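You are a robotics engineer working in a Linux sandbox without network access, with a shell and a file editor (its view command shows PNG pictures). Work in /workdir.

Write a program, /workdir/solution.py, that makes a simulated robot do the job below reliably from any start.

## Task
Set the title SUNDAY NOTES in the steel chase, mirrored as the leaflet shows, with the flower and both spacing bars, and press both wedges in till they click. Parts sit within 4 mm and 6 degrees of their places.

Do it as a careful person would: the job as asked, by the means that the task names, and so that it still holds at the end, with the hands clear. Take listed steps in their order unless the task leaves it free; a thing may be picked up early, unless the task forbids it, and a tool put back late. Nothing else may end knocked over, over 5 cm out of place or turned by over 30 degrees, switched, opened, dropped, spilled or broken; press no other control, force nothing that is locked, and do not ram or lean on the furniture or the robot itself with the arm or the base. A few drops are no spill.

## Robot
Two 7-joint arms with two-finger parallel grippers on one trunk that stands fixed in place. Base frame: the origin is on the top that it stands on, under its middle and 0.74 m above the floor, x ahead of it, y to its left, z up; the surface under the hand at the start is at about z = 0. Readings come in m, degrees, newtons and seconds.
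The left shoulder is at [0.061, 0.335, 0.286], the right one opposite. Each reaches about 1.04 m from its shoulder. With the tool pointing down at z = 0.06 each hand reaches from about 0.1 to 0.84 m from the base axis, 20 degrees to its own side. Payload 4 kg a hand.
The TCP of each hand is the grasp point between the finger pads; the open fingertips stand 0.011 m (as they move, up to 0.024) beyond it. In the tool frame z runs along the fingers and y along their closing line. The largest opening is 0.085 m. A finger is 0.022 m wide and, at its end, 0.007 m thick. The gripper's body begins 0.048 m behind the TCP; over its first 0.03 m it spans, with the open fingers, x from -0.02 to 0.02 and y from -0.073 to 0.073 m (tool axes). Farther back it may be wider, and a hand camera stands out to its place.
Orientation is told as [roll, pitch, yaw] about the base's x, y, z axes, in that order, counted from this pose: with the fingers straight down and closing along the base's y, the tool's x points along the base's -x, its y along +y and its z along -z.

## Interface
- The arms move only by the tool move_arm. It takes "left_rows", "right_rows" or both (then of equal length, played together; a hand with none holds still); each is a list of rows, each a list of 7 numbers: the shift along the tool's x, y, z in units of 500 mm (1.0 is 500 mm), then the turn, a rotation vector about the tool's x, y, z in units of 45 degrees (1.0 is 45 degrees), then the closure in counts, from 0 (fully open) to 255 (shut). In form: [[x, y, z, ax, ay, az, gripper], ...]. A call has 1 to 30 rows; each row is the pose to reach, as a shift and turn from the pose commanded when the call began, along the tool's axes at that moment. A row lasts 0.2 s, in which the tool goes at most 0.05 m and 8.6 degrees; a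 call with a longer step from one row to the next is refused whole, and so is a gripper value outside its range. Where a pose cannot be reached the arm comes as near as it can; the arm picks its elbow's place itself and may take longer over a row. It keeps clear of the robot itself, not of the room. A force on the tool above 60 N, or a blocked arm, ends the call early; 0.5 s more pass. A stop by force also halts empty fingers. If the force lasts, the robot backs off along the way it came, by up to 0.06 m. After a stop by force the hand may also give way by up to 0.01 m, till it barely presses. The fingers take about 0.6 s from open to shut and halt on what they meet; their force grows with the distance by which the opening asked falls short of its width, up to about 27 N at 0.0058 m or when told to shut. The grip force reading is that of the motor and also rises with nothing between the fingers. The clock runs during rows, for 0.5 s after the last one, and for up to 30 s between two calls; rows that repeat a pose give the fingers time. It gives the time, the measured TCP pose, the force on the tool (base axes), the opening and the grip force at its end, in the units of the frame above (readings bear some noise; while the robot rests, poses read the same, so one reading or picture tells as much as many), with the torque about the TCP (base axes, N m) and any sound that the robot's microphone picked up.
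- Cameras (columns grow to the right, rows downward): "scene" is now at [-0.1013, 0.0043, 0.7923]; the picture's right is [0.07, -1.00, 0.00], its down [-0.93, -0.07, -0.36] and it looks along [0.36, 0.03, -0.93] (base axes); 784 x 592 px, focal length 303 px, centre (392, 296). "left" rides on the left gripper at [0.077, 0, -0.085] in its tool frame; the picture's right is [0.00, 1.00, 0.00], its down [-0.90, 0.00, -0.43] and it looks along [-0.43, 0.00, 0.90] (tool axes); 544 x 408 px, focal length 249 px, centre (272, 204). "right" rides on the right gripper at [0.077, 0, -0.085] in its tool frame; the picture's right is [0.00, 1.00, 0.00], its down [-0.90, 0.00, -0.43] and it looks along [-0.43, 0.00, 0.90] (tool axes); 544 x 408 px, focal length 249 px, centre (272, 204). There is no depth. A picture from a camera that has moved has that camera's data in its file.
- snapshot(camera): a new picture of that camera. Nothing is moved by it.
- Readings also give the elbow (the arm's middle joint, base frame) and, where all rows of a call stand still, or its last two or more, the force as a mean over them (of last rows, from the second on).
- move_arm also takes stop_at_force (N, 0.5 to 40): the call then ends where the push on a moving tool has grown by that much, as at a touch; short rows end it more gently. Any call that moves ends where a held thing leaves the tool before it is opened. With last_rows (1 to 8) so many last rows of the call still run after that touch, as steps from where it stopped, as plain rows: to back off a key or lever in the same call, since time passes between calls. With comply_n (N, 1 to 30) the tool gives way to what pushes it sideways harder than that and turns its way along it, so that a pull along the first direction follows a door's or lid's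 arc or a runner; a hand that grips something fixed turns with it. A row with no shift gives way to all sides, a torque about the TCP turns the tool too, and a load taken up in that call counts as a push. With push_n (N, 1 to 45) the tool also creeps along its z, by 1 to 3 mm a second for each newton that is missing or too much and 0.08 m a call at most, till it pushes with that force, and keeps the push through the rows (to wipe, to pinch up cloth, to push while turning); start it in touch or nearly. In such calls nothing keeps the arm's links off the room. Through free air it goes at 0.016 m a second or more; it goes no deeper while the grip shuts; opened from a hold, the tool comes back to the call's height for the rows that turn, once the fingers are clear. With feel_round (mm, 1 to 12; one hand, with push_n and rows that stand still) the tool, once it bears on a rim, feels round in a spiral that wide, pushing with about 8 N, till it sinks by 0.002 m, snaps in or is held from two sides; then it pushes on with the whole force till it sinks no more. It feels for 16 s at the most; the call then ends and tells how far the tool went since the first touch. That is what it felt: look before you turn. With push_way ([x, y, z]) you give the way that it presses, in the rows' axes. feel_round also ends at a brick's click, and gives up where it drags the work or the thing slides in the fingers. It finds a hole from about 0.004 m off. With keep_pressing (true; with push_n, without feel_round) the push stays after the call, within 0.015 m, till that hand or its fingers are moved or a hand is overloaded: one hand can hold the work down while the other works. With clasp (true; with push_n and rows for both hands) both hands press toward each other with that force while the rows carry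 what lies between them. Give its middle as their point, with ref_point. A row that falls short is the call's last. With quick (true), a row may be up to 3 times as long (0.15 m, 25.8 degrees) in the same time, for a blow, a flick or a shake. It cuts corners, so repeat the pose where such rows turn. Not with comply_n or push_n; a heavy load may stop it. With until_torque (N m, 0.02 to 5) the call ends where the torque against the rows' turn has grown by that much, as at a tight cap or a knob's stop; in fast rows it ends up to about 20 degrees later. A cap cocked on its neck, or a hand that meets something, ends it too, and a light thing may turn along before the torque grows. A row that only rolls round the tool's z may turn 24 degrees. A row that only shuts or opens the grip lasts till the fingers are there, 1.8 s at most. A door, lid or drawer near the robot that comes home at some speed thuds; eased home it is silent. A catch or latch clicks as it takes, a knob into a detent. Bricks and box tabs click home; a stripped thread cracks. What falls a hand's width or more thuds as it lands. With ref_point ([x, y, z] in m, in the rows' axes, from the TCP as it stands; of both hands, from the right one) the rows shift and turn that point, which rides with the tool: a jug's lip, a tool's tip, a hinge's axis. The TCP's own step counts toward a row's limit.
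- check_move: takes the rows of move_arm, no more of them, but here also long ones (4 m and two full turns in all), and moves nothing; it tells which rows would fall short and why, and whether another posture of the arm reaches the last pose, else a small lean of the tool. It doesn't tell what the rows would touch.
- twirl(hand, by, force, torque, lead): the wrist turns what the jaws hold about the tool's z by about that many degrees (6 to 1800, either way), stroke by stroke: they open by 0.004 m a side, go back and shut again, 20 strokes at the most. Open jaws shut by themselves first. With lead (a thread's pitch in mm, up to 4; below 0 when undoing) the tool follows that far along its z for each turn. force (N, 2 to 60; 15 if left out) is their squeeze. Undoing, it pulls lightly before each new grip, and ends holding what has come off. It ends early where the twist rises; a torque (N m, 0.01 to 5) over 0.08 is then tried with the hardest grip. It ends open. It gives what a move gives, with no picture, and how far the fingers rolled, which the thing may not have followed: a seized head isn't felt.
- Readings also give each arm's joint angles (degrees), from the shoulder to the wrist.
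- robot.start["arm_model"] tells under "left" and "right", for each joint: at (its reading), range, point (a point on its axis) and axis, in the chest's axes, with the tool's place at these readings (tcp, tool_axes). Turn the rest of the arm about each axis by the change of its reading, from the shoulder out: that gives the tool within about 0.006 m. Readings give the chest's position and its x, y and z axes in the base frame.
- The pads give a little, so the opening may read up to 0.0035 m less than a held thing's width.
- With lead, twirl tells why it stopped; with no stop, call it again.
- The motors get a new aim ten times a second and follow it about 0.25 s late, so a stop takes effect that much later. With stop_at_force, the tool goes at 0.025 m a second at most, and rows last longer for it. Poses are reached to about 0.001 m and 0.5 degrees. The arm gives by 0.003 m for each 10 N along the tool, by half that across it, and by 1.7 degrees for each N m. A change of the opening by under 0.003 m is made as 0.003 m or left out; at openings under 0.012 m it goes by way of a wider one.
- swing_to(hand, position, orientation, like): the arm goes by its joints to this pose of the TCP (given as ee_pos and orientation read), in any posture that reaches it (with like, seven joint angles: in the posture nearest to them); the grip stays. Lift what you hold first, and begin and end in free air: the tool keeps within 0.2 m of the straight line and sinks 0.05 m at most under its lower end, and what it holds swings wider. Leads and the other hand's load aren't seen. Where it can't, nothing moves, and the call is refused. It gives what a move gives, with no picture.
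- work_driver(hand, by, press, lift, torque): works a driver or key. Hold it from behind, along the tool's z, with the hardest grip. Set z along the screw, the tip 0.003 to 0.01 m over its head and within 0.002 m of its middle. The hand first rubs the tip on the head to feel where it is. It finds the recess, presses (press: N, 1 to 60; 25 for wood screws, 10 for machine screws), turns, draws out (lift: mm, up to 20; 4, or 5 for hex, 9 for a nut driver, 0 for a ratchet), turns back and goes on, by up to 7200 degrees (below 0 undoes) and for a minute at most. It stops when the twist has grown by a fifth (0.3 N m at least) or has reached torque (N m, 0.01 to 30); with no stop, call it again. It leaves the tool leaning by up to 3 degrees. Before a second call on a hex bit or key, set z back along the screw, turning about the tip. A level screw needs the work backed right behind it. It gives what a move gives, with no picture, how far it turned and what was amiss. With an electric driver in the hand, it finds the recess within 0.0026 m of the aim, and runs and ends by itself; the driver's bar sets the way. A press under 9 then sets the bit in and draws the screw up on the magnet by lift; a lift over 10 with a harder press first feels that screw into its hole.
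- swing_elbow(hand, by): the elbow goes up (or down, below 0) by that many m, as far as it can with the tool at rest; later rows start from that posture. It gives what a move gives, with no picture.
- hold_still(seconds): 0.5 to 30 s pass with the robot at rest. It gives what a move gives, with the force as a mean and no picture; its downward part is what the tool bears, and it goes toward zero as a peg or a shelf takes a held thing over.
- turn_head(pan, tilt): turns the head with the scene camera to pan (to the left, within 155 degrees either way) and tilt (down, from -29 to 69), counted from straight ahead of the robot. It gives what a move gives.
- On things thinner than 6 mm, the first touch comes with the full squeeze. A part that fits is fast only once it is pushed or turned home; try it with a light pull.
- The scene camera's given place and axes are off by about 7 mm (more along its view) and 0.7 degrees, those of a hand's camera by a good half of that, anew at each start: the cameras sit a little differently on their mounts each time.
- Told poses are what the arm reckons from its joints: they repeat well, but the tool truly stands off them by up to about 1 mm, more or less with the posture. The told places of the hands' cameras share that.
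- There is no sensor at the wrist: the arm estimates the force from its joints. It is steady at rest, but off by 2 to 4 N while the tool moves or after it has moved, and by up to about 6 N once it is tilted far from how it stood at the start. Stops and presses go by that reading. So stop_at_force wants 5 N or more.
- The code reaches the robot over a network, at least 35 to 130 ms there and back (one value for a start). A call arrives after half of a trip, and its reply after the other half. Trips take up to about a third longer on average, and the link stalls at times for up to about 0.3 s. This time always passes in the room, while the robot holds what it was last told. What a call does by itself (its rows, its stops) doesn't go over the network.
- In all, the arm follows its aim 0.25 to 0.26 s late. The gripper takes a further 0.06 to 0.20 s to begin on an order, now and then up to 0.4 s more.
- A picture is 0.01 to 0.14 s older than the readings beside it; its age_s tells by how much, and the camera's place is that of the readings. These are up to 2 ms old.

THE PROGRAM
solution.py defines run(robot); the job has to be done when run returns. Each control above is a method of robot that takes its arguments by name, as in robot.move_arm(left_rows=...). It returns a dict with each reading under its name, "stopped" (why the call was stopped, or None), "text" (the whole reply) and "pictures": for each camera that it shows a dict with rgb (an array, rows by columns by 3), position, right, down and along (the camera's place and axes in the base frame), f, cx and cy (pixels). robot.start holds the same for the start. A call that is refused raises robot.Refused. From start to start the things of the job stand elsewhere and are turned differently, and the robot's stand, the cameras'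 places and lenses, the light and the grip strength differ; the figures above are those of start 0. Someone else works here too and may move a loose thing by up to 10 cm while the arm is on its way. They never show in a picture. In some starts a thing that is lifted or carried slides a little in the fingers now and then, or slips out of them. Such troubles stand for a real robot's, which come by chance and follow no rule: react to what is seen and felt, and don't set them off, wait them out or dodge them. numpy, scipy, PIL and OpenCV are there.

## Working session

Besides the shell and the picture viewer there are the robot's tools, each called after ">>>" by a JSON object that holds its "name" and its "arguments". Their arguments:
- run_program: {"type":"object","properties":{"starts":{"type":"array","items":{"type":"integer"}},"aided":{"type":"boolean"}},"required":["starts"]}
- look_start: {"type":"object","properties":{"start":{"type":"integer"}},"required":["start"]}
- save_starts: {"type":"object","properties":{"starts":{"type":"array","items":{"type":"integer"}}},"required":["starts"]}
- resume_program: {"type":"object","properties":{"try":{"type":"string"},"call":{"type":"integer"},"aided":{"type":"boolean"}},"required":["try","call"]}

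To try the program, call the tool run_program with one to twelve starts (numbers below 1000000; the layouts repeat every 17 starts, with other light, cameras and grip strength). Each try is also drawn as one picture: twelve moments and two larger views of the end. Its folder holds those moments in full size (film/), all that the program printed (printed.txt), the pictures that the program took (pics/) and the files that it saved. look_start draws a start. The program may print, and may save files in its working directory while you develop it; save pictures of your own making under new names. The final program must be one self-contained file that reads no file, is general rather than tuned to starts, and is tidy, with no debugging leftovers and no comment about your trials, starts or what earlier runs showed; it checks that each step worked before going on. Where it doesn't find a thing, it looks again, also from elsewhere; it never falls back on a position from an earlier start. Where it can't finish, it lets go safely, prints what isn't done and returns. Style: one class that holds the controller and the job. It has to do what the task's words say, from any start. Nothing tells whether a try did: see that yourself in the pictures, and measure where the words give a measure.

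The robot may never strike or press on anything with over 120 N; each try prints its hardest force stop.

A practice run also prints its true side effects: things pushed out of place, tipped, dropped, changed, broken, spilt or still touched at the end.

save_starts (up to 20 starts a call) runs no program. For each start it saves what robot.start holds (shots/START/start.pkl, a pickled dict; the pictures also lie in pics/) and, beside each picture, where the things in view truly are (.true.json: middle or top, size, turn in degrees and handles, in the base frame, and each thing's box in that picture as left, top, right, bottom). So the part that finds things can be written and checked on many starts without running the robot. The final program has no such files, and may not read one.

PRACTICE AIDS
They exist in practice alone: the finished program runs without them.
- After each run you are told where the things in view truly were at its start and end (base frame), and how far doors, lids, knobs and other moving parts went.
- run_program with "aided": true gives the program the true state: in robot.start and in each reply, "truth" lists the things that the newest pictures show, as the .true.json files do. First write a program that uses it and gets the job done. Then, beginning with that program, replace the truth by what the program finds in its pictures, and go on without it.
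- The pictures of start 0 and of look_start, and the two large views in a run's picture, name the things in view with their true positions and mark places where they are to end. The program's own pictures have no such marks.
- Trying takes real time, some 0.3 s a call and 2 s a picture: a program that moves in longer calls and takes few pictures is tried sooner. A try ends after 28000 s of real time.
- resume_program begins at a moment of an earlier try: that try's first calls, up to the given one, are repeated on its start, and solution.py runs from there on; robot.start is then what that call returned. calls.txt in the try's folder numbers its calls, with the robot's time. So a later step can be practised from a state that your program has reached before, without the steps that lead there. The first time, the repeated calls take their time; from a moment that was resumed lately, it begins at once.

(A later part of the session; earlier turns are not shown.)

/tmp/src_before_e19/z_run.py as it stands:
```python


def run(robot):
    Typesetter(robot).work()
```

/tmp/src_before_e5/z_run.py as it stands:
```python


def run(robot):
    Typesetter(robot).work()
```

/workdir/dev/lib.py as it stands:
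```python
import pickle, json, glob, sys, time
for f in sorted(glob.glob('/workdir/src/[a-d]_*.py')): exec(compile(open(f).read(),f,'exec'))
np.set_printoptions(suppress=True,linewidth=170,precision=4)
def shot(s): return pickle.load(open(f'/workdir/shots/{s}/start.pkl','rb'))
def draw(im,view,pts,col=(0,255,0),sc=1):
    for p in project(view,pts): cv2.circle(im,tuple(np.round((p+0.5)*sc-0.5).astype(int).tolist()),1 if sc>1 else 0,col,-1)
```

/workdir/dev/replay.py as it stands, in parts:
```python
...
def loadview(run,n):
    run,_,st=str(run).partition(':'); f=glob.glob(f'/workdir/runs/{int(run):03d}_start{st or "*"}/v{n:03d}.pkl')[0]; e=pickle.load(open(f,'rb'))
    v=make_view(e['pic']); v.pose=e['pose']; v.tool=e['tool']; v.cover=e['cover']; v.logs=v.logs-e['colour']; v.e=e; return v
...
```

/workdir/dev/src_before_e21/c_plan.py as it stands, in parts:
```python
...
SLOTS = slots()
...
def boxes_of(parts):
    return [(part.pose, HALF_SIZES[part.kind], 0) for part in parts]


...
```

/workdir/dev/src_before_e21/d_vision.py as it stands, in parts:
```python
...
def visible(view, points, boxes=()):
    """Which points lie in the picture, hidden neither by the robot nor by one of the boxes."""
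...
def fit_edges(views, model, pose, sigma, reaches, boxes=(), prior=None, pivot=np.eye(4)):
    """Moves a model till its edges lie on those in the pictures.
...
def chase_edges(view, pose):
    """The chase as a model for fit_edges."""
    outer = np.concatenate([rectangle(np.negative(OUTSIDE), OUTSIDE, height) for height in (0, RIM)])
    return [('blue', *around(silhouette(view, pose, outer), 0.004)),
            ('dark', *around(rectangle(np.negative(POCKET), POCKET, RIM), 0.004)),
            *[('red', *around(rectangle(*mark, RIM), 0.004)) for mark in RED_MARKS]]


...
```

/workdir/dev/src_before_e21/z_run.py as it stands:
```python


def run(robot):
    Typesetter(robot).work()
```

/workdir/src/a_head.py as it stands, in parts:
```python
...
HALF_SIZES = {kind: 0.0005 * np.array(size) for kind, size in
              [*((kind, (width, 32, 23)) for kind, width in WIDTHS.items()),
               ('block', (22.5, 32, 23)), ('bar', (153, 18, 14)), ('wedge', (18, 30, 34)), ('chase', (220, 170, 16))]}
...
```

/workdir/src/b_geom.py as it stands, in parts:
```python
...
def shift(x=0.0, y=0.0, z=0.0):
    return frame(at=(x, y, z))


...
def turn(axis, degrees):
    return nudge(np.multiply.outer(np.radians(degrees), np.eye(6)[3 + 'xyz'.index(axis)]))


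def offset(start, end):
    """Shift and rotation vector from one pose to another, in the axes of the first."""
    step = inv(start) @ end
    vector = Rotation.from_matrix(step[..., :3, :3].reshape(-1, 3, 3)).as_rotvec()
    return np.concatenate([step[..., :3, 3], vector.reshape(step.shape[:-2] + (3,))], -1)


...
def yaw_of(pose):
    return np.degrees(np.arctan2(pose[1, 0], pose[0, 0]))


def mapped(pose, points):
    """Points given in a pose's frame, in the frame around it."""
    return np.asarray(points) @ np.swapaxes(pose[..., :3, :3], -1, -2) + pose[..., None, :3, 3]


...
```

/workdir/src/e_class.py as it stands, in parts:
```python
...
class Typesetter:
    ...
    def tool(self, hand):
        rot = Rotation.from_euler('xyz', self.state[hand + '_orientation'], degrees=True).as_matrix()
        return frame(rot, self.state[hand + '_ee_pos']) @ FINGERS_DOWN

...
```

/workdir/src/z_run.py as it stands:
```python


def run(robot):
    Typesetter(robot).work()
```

```bash
cd /workdir; cat > dev/t54.py <<'E'
exec(open('/workdir/dev/replay.py').read())
np.set_printoptions(precision=1)
run=sys.argv[1]; true=shift(0.6,0.045)@turn('z',180)
for n in range(2,int(sys.argv[2])):
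    v=loadview(run,n); e=v.e
    if e['camera']=='scene': continue
    boxes=boxes_of(e['parts'])+[(true@s,HALF_SIZES[k],0) for k,s in SLOTS[:e['seated']]]
    l=e['load'][e['camera']]
    if l: boxes.append((v.tool@l.pose,HALF_SIZES[l.kind],0.001))
    pts=np.concatenate([p for _,p,_ in chase_edges(v,true)]); vis=visible(v,mapped(true,pts),boxes).mean()
    if vis<0.3: continue
    p,s=fit_edges([v],chase_edges,true,np.array([0.004,0.004,0.0003,0.002,0.002,0.004]),(6,4,3,2,2),boxes)
    p2,s2=fit_edges([v],chase_edges,true,np.array([0.004,0.004,0.004,0.01,0.01,0.004]),(6,4,3,2,2),boxes)
    c=inv(true)@v.pose
    print(n,e['camera'][0],'load' if l else '    ','vis %.2f share %.2f'%(vis,s),offset(true,p)[:3]*1e3,'free',offset(true,p2)*1e3,'cam at',c[:3,3]*1e3,'yaw %.0f'%yaw_of(inv(true)@v.tool))
E
python dev/t54.py 47:141 66; python dev/replay.py 47:141 2 3 15
```

```text
2 r      vis 1.00 share 0.92 [ 0.5 -0.8 -0.3] free [ 0.5 -0.7 -0.5  1.7 -1.2  2. ] cam at [ -8.2 -47.5 267.2] yaw -90
3 l      vis 1.00 share 0.96 [-1.1  2.5  0.1] free [-1.   2.6  0.3 14.9  3.9 -1.1] cam at [ -1.6  31.3 262.2] yaw 90
4 l      vis 0.86 share 0.92 [-0.6  1.8  0.3] free [-0.2  1.8  0.4  5.6 11.5  0.7] cam at [ 19.5  18.7 180.5] yaw 90
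5 l      vis 0.86 share 0.88 [-0.4  1.5  0.2] free [-0.3  1.5 -0.   2.7  7.4  1.1] cam at [ 75.7  18.1 171.8] yaw 90
6 l      vis 0.84 share 0.84 [-0.2  1.7 -0.1] free [ 0.   1.8 -0.1  6.2 10.   0.4] cam at [ -8.9  66.4 164.5] yaw 88
7 l      vis 0.90 share 0.94 [-0.7  1.5  1.1] free [-0.5  1.3  1.4  5.   3.   1.4] cam at [-10.4 -31.6 177.1] yaw 92
8 l      vis 0.95 share 0.96 [-0.7  1.6  0.3] free [-0.3  1.7  0.5  3.4  8.9  0.6] cam at [ 50.3  60.4 204.5] yaw 98
9 l      vis 0.81 share 0.88 [-0.9  1.5  0.1] free [-0.4  1.5  0.2  1.3 11.5  0.7] cam at [  7.8  69.3 162.9] yaw 99
15 l load vis 0.30 share 0.71 [-2.5 -1.1  0.2] free [-2.4 -1.1  0.6  2.5  0.6 -0.7] cam at [131.   34.5 158. ] yaw 0
16 l      vis 0.41 share 0.79 [-2.6 -1.   0.1] free [-2.5 -1.   0.3  0.1 -1.  -0.1] cam at [136.6  36.4 171.2] yaw 0
23 l load vis 0.51 share 0.74 [-2.3 -0.9 -0.3] free [-1.6 -0.9 -0.7 -3.6  4.9 -0.5] cam at [-33.   25.5 158.5] yaw 180
24 l      vis 0.55 share 0.75 [-2.3 -0.7 -0.2] free [-1.8 -0.7 -0.4 -2.1  6.5 -1.5] cam at [-29.   29.6 171.7] yaw -180
25 r      vis 0.84 share 0.84 [ 0.9 -0.4 -0.2] free [ 0.9 -0.4 -0.1  4.8 -4.3 -0.5] cam at [ 58.8   6.5 190.9] yaw -60
26 r      vis 0.80 share 0.86 [ 0.8 -0.6 -0.2] free [ 0.7 -0.7 -0.2  2.5 -2.6 -0.6] cam at [ 27.7 -11.8 186.6] yaw -60
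27 r      vis 0.85 share 0.83 [ 0.8 -0.3 -0.3] free [ 0.7 -0.3 -0.6  5.8  2.3 -0.2] cam at [109.7 -23.1 172.5] yaw -62
28 r      vis 0.91 share 0.85 [ 0.7 -0.7 -0.4] free [ 0.5 -0.9 -0.9 -2.   3.2 -1.6] cam at [ 59.7  68.8 190. ] yaw -58
29 r      vis 0.95 share 0.78 [ 0.8 -0.6 -0.4] free [ 0.8 -0.5 -0.6  1.4 -0.5  1.4] cam at [ -1.8 -33.  201.6] yaw -90
30 r      vis 0.67 share 0.71 [ 0.5 -0.9 -0.4] free [ 0.2 -0.6 -1.1  0.   3.1  0.3] cam at [  97.2 -137.5  214. ] yaw -90
31 r      vis 0.42 share 0.73 [ 1.5 -0.5 -0.1] free [-1.2  1.2 -2.4  7.   4.6  1.1] cam at [ 139.  -152.9  170.7] yaw -90
32 r load vis 0.58 share 0.69 [-0.6 -0.8 -0.5] free [-0.7 -0.9 -1.  -3.1 -5.6  1.6] cam at [101.9  27.3 165.7] yaw 0
33 r      vis 0.62 share 0.68 [-0.2 -0.8 -0.4] free [-0.5 -0.9 -0.9 -4.8 -2.5  1.3] cam at [104.8  32.1 180.7] yaw 0
36 r load vis 0.55 share 0.84 [ 0.2 -0.1 -0.1] free [ 0.1 -0.  -0.6  8.7 -3.8  3.1] cam at [-48.3  31.  190.2] yaw -180
37 r      vis 0.60 share 0.87 [ 0.1 -0.  -0.2] free [ 0.1 -0.  -0.4  9.7 -1.1  1.4] cam at [-34.3  36.9 203.1] yaw -180
38 l      vis 0.41 share 0.99 [-0.2  1.8  0.3] free [-0.3  1.9  0.7  3.5 -1.1  0.1] cam at [-13.2 -58.1 204.4] yaw 92
39 l      vis 0.36 share 0.70 [-0.4  2.1 -0.2] free [-2.3  0.3 -6.6  7.   2.7 -2.5] cam at [-40.6 -23.9 150.9] yaw 92
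40 l load vis 0.52 share 0.56 [-2.5 -0.8 -0.4] free [ -2.   -0.9   0.1   2.4 -15.6   0.9] cam at [-101.2   25.8  154.7] yaw -180
41 l      vis 0.59 share 0.70 [-2.4 -0.7 -0.3] free [ -2.1  -0.7  -0.2   2.8 -13.    1.5] cam at [-97.   29.6 169.6] yaw -180
42 l      vis 0.71 share 0.87 [-3.1 -1.1 -0.1] free [-3.1 -1.1 -0.1  7.7 -1.2 -3.1] cam at [-44.5  28.9 183.9] yaw -180
43 l      vis 0.82 share 0.95 [-3.1 -1.  -0.3] free [-3.1 -1.  -0.3 -0.3  5.  -1.8] cam at [-45.1  86.4 173.5] yaw -180
44 l      vis 0.72 share 0.72 [-3.  -0.3 -0.5] free [-2.9 -0.3 -0.9  8.  -2.3 -0.4] cam at [-93.9   0.4 168.8] yaw 179
45 l      vis 0.74 share 0.73 [-3.5 -0.9  0.5] free [-3.1 -1.1  1.   4.9  6.  -1.4] cam at [  5.8  -0.3 178.2] yaw -178
46 l      vis 0.83 share 0.84 [-2.7 -0.8 -0.2] free [-2.6 -1.  -0.9  5.1 -2.7  1.1] cam at [-86.1  66.8 210.2] yaw -179
47 l      vis 0.71 share 0.56 [ 0.9 -0.6 -0.3] free [-1.7 -0.4 -1.3 -1.8 -1.1 -0.8] cam at [-120.    27.6  159. ] yaw -180
48 l load vis 0.51 share 0.58 [-2.1 -0.6 -0.3] free [ -1.8  -0.6  -0.3   1.1 -11.    2.6] cam at [-102.6   25.4  157.2] yaw -180
49 l      vis 0.61 share 0.54 [ 0.1 -0.6 -0.2] free [-0.1 -0.6 -0.8  6.8 -2.9 -1.7] cam at [-110.6   30.4  163.8] yaw -180
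50 l      vis 0.76 share 0.79 [-1.2 -3.2  0.2] free [-1.  -3.5  0.6  3.2  5.7 -0.3] cam at [ -8.6 -21.4 193.9] yaw -120
51 l      vis 0.35 share 0.57 [-0.6 -0.4 -0. ] free [-1.1 -0.9 -0.7  2.1  1.5  0.7] cam at [113.1 203.8 205.9] yaw 109
53 l load vis 0.42 share 0.53 [-1.7 -0.6 -0.1] free [-1.3 -0.4 -0.6  1.1 -8.7  1.7] cam at [-125.1   23.6  159.5] yaw -180
54 l      vis 0.51 share 0.51 [-1.9 -1.1 -0.1] free [-1.7 -1.  -1.2  1.6 -1.3 -0.4] cam at [-121.5   30.4  172.4] yaw -180
55 l      vis 0.78 share 0.93 [-2.5 -0.8 -0.3] free [-2.5 -0.7 -0.6  9.  -0.9 -0.6] cam at [-67.3  30.4 184.9] yaw -180
56 l      vis 0.96 share 0.92 [-2.2 -1.  -0.4] free [-2.2 -1.1 -0.7  0.2  0.8 -1.2] cam at [-67.5  87.3 174.3] yaw -180
57 l      vis 0.78 share 0.58 [-1.8 -0.2 -0.5] free [-1.3 -0.  -1.8  8.3 -3.1  2.5] cam at [-116.5    3.   169.5] yaw 178
58 l      vis 0.76 share 0.75 [-3.  -0.8  0.4] free [-3.  -1.   0.5 12.1 -4.  -2.2] cam at [-16.3   1.3 179.5] yaw -178
59 l      vis 0.78 share 0.69 [-2.3 -0.7 -0.3] free [-2.  -1.1 -1.6  0.3 -5.5  0.5] cam at [-108.4   70.8  211.1] yaw 179
60 l      vis 0.62 share 0.52 [-1.6 -0.8 -0.4] free [-1.4 -0.6 -1.5  6.4  4.5 -1.2] cam at [-142.4   31.   159.1] yaw 180
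61 l load vis 0.42 share 0.47 [-1.8 -0.6 -0.1] free [-1.4 -0.4 -0.8  1.3 -5.   1.1] cam at [-125.7   26.4  157.7] yaw -180
62 l      vis 0.54 share 0.58 [-1.6 -0.7 -0.3] free [-1.3 -0.6 -1.4  3.5  0.6  0.3] cam at [-137.2   31.3  160.9] yaw -180
63 l      vis 0.73 share 0.79 [-1.2 -2.7  0.3] free [-0.9 -3.1  0.9  2.   6.   1. ] cam at [ -9.4 -20.8 194.1] yaw -120
```

View /workdir/dev/m1.png

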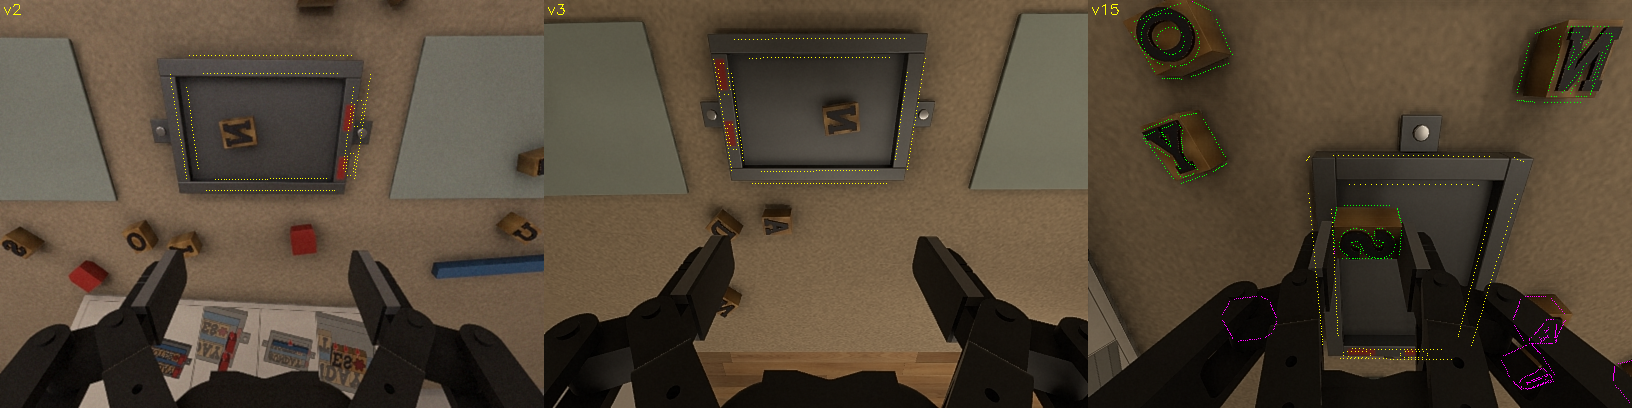

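```bash
cd /workdir; awk '$1>=495 && $1<=575' runs/047_start123/trace.txt | grep -v "v[0-9]*:" | cut -c1-170 | head -40; echo; awk '$1>=26 && $1<=112' runs/047_start150/trace.txt | grep -v "v[0-9]*:" | cut -c1-170 | head -30
```

```text
 495   swing  right 4 s
 500 take bar left [-157.9 -203.2    7.5] SET lean 0 cost 1.3
 507   taken True v73 [661.7 247.7   7.8] tilt 1.1 width 17.8
 510   v74 load moved [-0.1  0.2 -0.6] [-0.   0.4  0.3]
 510   v74 chase [ 0.1 -1.1 -0.1] 0.06
 512     at [-3.6 -7.1 26.4] [-0.1 -0.1  0.3] force [0.7 1.3 0.5]
 513     at [-3.9 -7.5 15.2] [-0.1 -0.1  0.3] force [0.3 2.1 1.3]
 514     at [-3.5 -1.3 15.7] [-0.1 -0.1  0.3] force [0.9 1.2 0.4]
 516     felt [-4.4  1.  15.6] 0.37 force [ 1.4 -3.9  1.4]
 517     at [-3.8  0.9 16.2] [-0.  -0.1  0.4] force [ 1.   0.1 -0.3]
 518     at [-4.3  0.8  8.2] [-0.1  6.   0.5] force [1.5 1.1 0.4]
 518     at [-2.8  0.7  7.1] [-0.1  5.9  0.5] force [1.  1.  0.8]
 520    ! move_arm stopped in row 7 (left hand): the force on the tool changed by as much 
 520 TROUBLE RuntimeError: the bar does not touch where it should ['advance', 'set_part', 'lay_bar', 'feel', 'feel']
 524    ! move_arm stopped in row 8 (left hand): the held thing left the tool; the comman 
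 524 TROUBLE RuntimeError: stopped in row 8 (left hand): the held thing left the tool; the commanded po ['recover', 'put_aside', 'put_aside', 'sweep_to', 'go']
 531   v75 chase [ 0.1  0.6 -0.2] 0.02
 531 inspect v75 13 -> 13 [] worst mm 2.2 yaw 0.6 share 0.86 match 0.73
 531 examine bar [  70.3 -141.1    9.3] 0
 540 take bar left [  66.8 -130.8    7.3] SET lean 0 cost 0.5
 546   taken True v78 [433.6 178.3   7. ] tilt 0.0 width 17.8
 549   v79 load moved [ 0.2  0.3 -0.2] [-0.   0.1  0.2]
 549   v79 chase [ 0.1 -0.8  0. ] 0.07
 550     at [-3.7 -8.1 25.8] [ 0.2  0.2 -0.2] force [0.7 0.9 1.6]
 552     at [-3.9 -8.2 15.5] [ 0.2  0.2 -0.2] force [0.6 1.6 0.5]
 553     at [-3.4 -2.1 15.7] [ 0.2  0.2 -0.2] force [1.5 1.  1.2]
 554     felt [-3.9  0.4 16.1] 0.13 force [ 0.7 -3.6  3.4]
 555     at [-3.8  0.2 15.7] [-0.2  0.1  0.1] force [ 0.7 -0.3  1.9]
 556     at [-4.7  0.2  7.8] [-0.2  6.1  0. ] force [ 0.4 -0.1  0.6]
 557     at [-2.5  0.1  7.4] [-0.3  5.7  0. ] force [ 0.1 -0.6  1.6]
 559     felt [ 1.4 -0.2  8.1] 0.10 force [-4.   0.9 -0.8]
 560     at [ 1.5 -0.1  3.6] [0.  2.5 0.1] force [-0.5  0.8  0.8]
 563   let go [ 1.5 -0.1  3.6] [0.  2.5 0.1] force [-0.5  0.8  0.8]
 563   v80 sits bar True
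 568   v81 chase [-0.1  0.2 -0.1] -0.03
 568 inspect v81 14 -> 14 [] worst mm 2.0 yaw 0.4 share 0.86 match 0.74
 568 examine wedge [-116.6 -122.1    9.9] 0

  37   PUZZLE v4-6 Y -> Y True [-37.   -2.9  15.5] [-0.0, -0.0, 1.0] tilt 0 ('true', 'Y', array([-37.4,  -2.4,  16. ]), 0) cpu 3
  45 take Y right [-37.   -2.9  15.5] MOVE lean 0 cost 0.4
  50 TROUBLE RuntimeError: the arm fell short ['advance', 'take', 'take', 'go']
  52 examine Y [-37.1  -2.7  15.4] 1
  62   PUZZLE v9-11 Y -> Y True [-37.1  -3.   15.6] [-0.0, 0.0, 1.0] tilt 0 ('true', 'Y', array([-37.4,  -2.4,  16. ]), 0) cpu 2
  72   swing  right 5 s
  78 take Y left [-37.1  -3.   15.6] MOVE lean 0 cost 0.9
  84 TROUBLE RuntimeError: the arm fell short ['advance', 'take', 'take', 'go']
  85 examine Y [-36.7  -1.1  16.8] 2
  97   PUZZLE v14-17 Y -> Y True [-37.   -1.7  16.2] [0.0, -0.0, 1.0] tilt 0 ('true', 'Y', array([-37.4,  -2.4,  16. ]), 0) cpu 3
 108 take Y left [-37.   -1.7  16.2] MOVE lean 0 cost 0.9
```

```bash
cd /workdir && ls && ls dev | head -100 && wc -l src/* && cat dev/build.py
```

```text
dev
pics
runs
shots
solution.py
src
start0
base.py
build.py
calls.py
chasefit.pkl
collect.py
cr.py
drops.py
e10.py
e11.py
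e12.py
e13.py
e14.py
e15.py
e16.py
e17.py
e18.py
e19.py
e20.py
e22.py
e7.py
e8.py
e9.py
ed.py
fallback.py
fitchase.py
fitgrip.py
glyphimg.pkl
glyphs.py
glyphs2.py
grip.pkl
kin0.py
kin1.py
lib.py
logs.py
m1.png
m2.png
m3.png
mock.py
mock2.py
mock3.py
mockall.sh
mont.py
pl.py
probe1.py
rel.py
replay.py
resume.py
scenes0.png
scenes1.png
scenes2.png
setviews.pkl
src_before_e21
st.py
story.sh
sum.sh
t1.py
t10.py
t11.py
t12.py
t13.py
t14.py
t15.py
t16.py
t17.py
t18.py
t19.py
t2.py
t20.py
t21.py
t22.py
t23.py
t24.py
t25.py
t26.py
t27.py
t28.py
t29.py
t3.py
t30.py
t31.py
t32.py
t33.py
t4.py
t40.py
t41.py
t42.py
t43.py
t44.py
t45.py
t46.py
t47.py
t48.py
t49.py
t5.py
t50.py
t51.py
t52.py
t53.py
t54.py
t6.py
    68 src/a_head.py
    31 src/a_headglyphs.py
   214 src/b_geom.py
   156 src/c_plan.py
   209 src/d_vision.py
   350 src/d_vparts.py
   317 src/e_class.py
   188 src/f_see.py
   240 src/g_hands.py
   293 src/h_job.py
     4 src/z_run.py
  2070 total
import sys, glob
# build.py [dev tail files...]: final build without arguments
s=''.join(open(f).read() for f in sorted(glob.glob('/workdir/src/[a-y]_*.py')))
if len(sys.argv)>1:
    for f in sys.argv[1:]: s+='\n\n'+open(f).read()
else: s+=open('/workdir/src/z_run.py').read()
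compile(s,'solution.py','exec')
open('/workdir/solution.py','w').write(s); print(len(s.splitlines()),'lines')
```

```bash
cd /workdir && cat dev/calls.py && cat dev/t50.py && cat dev/sum.sh && ls runs | tail -30
```

```text
class Dev2(Dev):
    calls=[]
    def call(self,name,**k):
        before={h:(self.joints(h),self.aim[h].copy()) for h in HANDS}; keys=set(self.state)
        r=super().call(name,**k)
        if name in ('move_arm','swing_to','swing_elbow'):
            h=k.get('hand') or [x for x in HANDS if x+'_rows' in k][0]
            new=[x for x in self.state if x not in keys and ('lean' in x or 'hardest' in x)]
            self.calls.append(dict(t=self.state['time_s'],name=name,hand=h,k=k,j0=before[h][0],aim=before[h][1],j1=self.joints(h),elbow=self.state[h+'_elbow'],stopped=r,new=new,chase=self.chase,leaflet=self.leaflet,reach=self.out_of_reach))
            if new: log(self.t(),'   !',new)
        if self.state['time_s']>TMAX: self.mishaps=MOST_MISHAPS
        return r
    def work(self):
        try: super().work()
        finally: pickle.dump(dict(calls=self.calls,arms=self.arms),open('calls.pkl','wb'))
DEV=Dev2
TMAX=1e9
exec(open('/workdir/dev/lib.py').read())
def rowposes(c):
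    r=np.array(c['k'][c['hand']+'_rows'])[:,:6]*([0.5]*3+[np.pi/4]*3); return c['aim']@nudge(r)
def load(pre):
    out=[]
    for p in pre:
        for f in sorted(glob.glob(f'/workdir/runs/{p}*/calls.pkl')):
            d=pickle.load(open(f,'rb'))
            for c in d['calls']:
                c['run']=f.split('/')[-2]; c['arm']=d['arms'][c['hand']]; out.append(c)
    return out
def wallgap(c,j):
    cs,r=arm_spheres(c['arm'],j); return (TABLE[1][1]-0.02-mapped(inv(c['chase']),cs)[...,1]-r).min(-1)
if __name__=='__main__' and sys.argv[0].endswith('t50.py'):
    R=[]
    for c in load(sys.argv[1:]):
        if c['new']: print('NEW',c['run'],c['t'],c['new'])
        if c['name']!='move_arm' or c['stopped'] or 'push_n' in c['k'] or c['chase'] is None: continue
        P=rowposes(c); course,f=track(c['arm'],c['j0'],P[None]); course=course[0]
        e=forward(c['arm'],np.array([course[-1],c['j1']]))[1][:,3]
        R.append((norm(e[0]-e[1]),c,course,wallgap(c,course).min(),wallgap(c,course[-1]),wallgap(c,c['j1'])))
    d=np.array([r[0] for r in R]); print(len(R),np.percentile(d,[50,90,95,99,100]))
    np.set_printoptions(precision=0)
    for r in sorted(R,key=lambda r:-r[0])[:25]:
        c=r[1]; print('%s %4.0f %5s dev %.0f n %d'%(c['run'][4:],c['t'],c['hand'],1e3*r[0],len(r[2])),'from',c['j0'],'pred',r[2][-1],'act',c['j1'],'maxq4 %.0f minq2 %.0f minq6 %.0f'%(r[2][:,3].max(),r[2][:,1].min(),r[2][:,5].min()),c['reach'])
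    print('nearest wall')
    for r in sorted(R,key=lambda r:min(r[3],r[5]))[:20]:
        c=r[1]; print('%s %4.0f %5s dev %.0f n %d'%(c['run'][4:],c['t'],c['hand'],1e3*r[0],len(r[2])),'min pred %.0f end pred %.0f act %.0f'%(1e3*r[3],1e3*r[4],1e3*r[5]),c['j1'])
    g=np.array([r[3] for r in R if r[1]['hand']=='right']); print([(x,(g<x).sum()) for x in (0.01,0.02,0.03,0.04,0.05,0.06,0.08,1)])
#!/bin/bash
# compact story of a run: dev/sum.sh runs/NNN_startS [all]
for r in "$@"; do echo "== $r"; grep -E 'TROUBLE|short:|LOADED|taken False|False \[|Error|!' $r/trace.txt | grep -v "heard': 'snap" | sed 's/RuntimeError: //; s/; the comm.*\[/ [/; s/stopped in row [0-9]* //' | cut -c1-${W:-170} | head -${N:-12}; done
042_start86
042_start87
042_start88
042_start89
042_start90
042_start91
042_start92
042_start93
042_start94
042_start95
042_start96
043_start92
044_start92
045_start92
046_start106
046_start107
046_start109
046_start116
046_start124
046_start126
047_start123
047_start133
047_start140
047_start141
047_start143
047_start150
047_start160
047_start177
117_start12
118_start12
```

```bash
cd /workdir && python dev/build.py dev/trace.py dev/calls.py && python -c "
print([(s,s%17) for s in range(178,200)])"
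```

```text
2182 lines
[(178, 8), (179, 9), (180, 10), (181, 11), (182, 12), (183, 13), (184, 14), (185, 15), (186, 16), (187, 0), (188, 1), (189, 2), (190, 3), (191, 4), (192, 5), (193, 6), (194, 7), (195, 8), (196, 9), (197, 10), (198, 11), (199, 12)]
```

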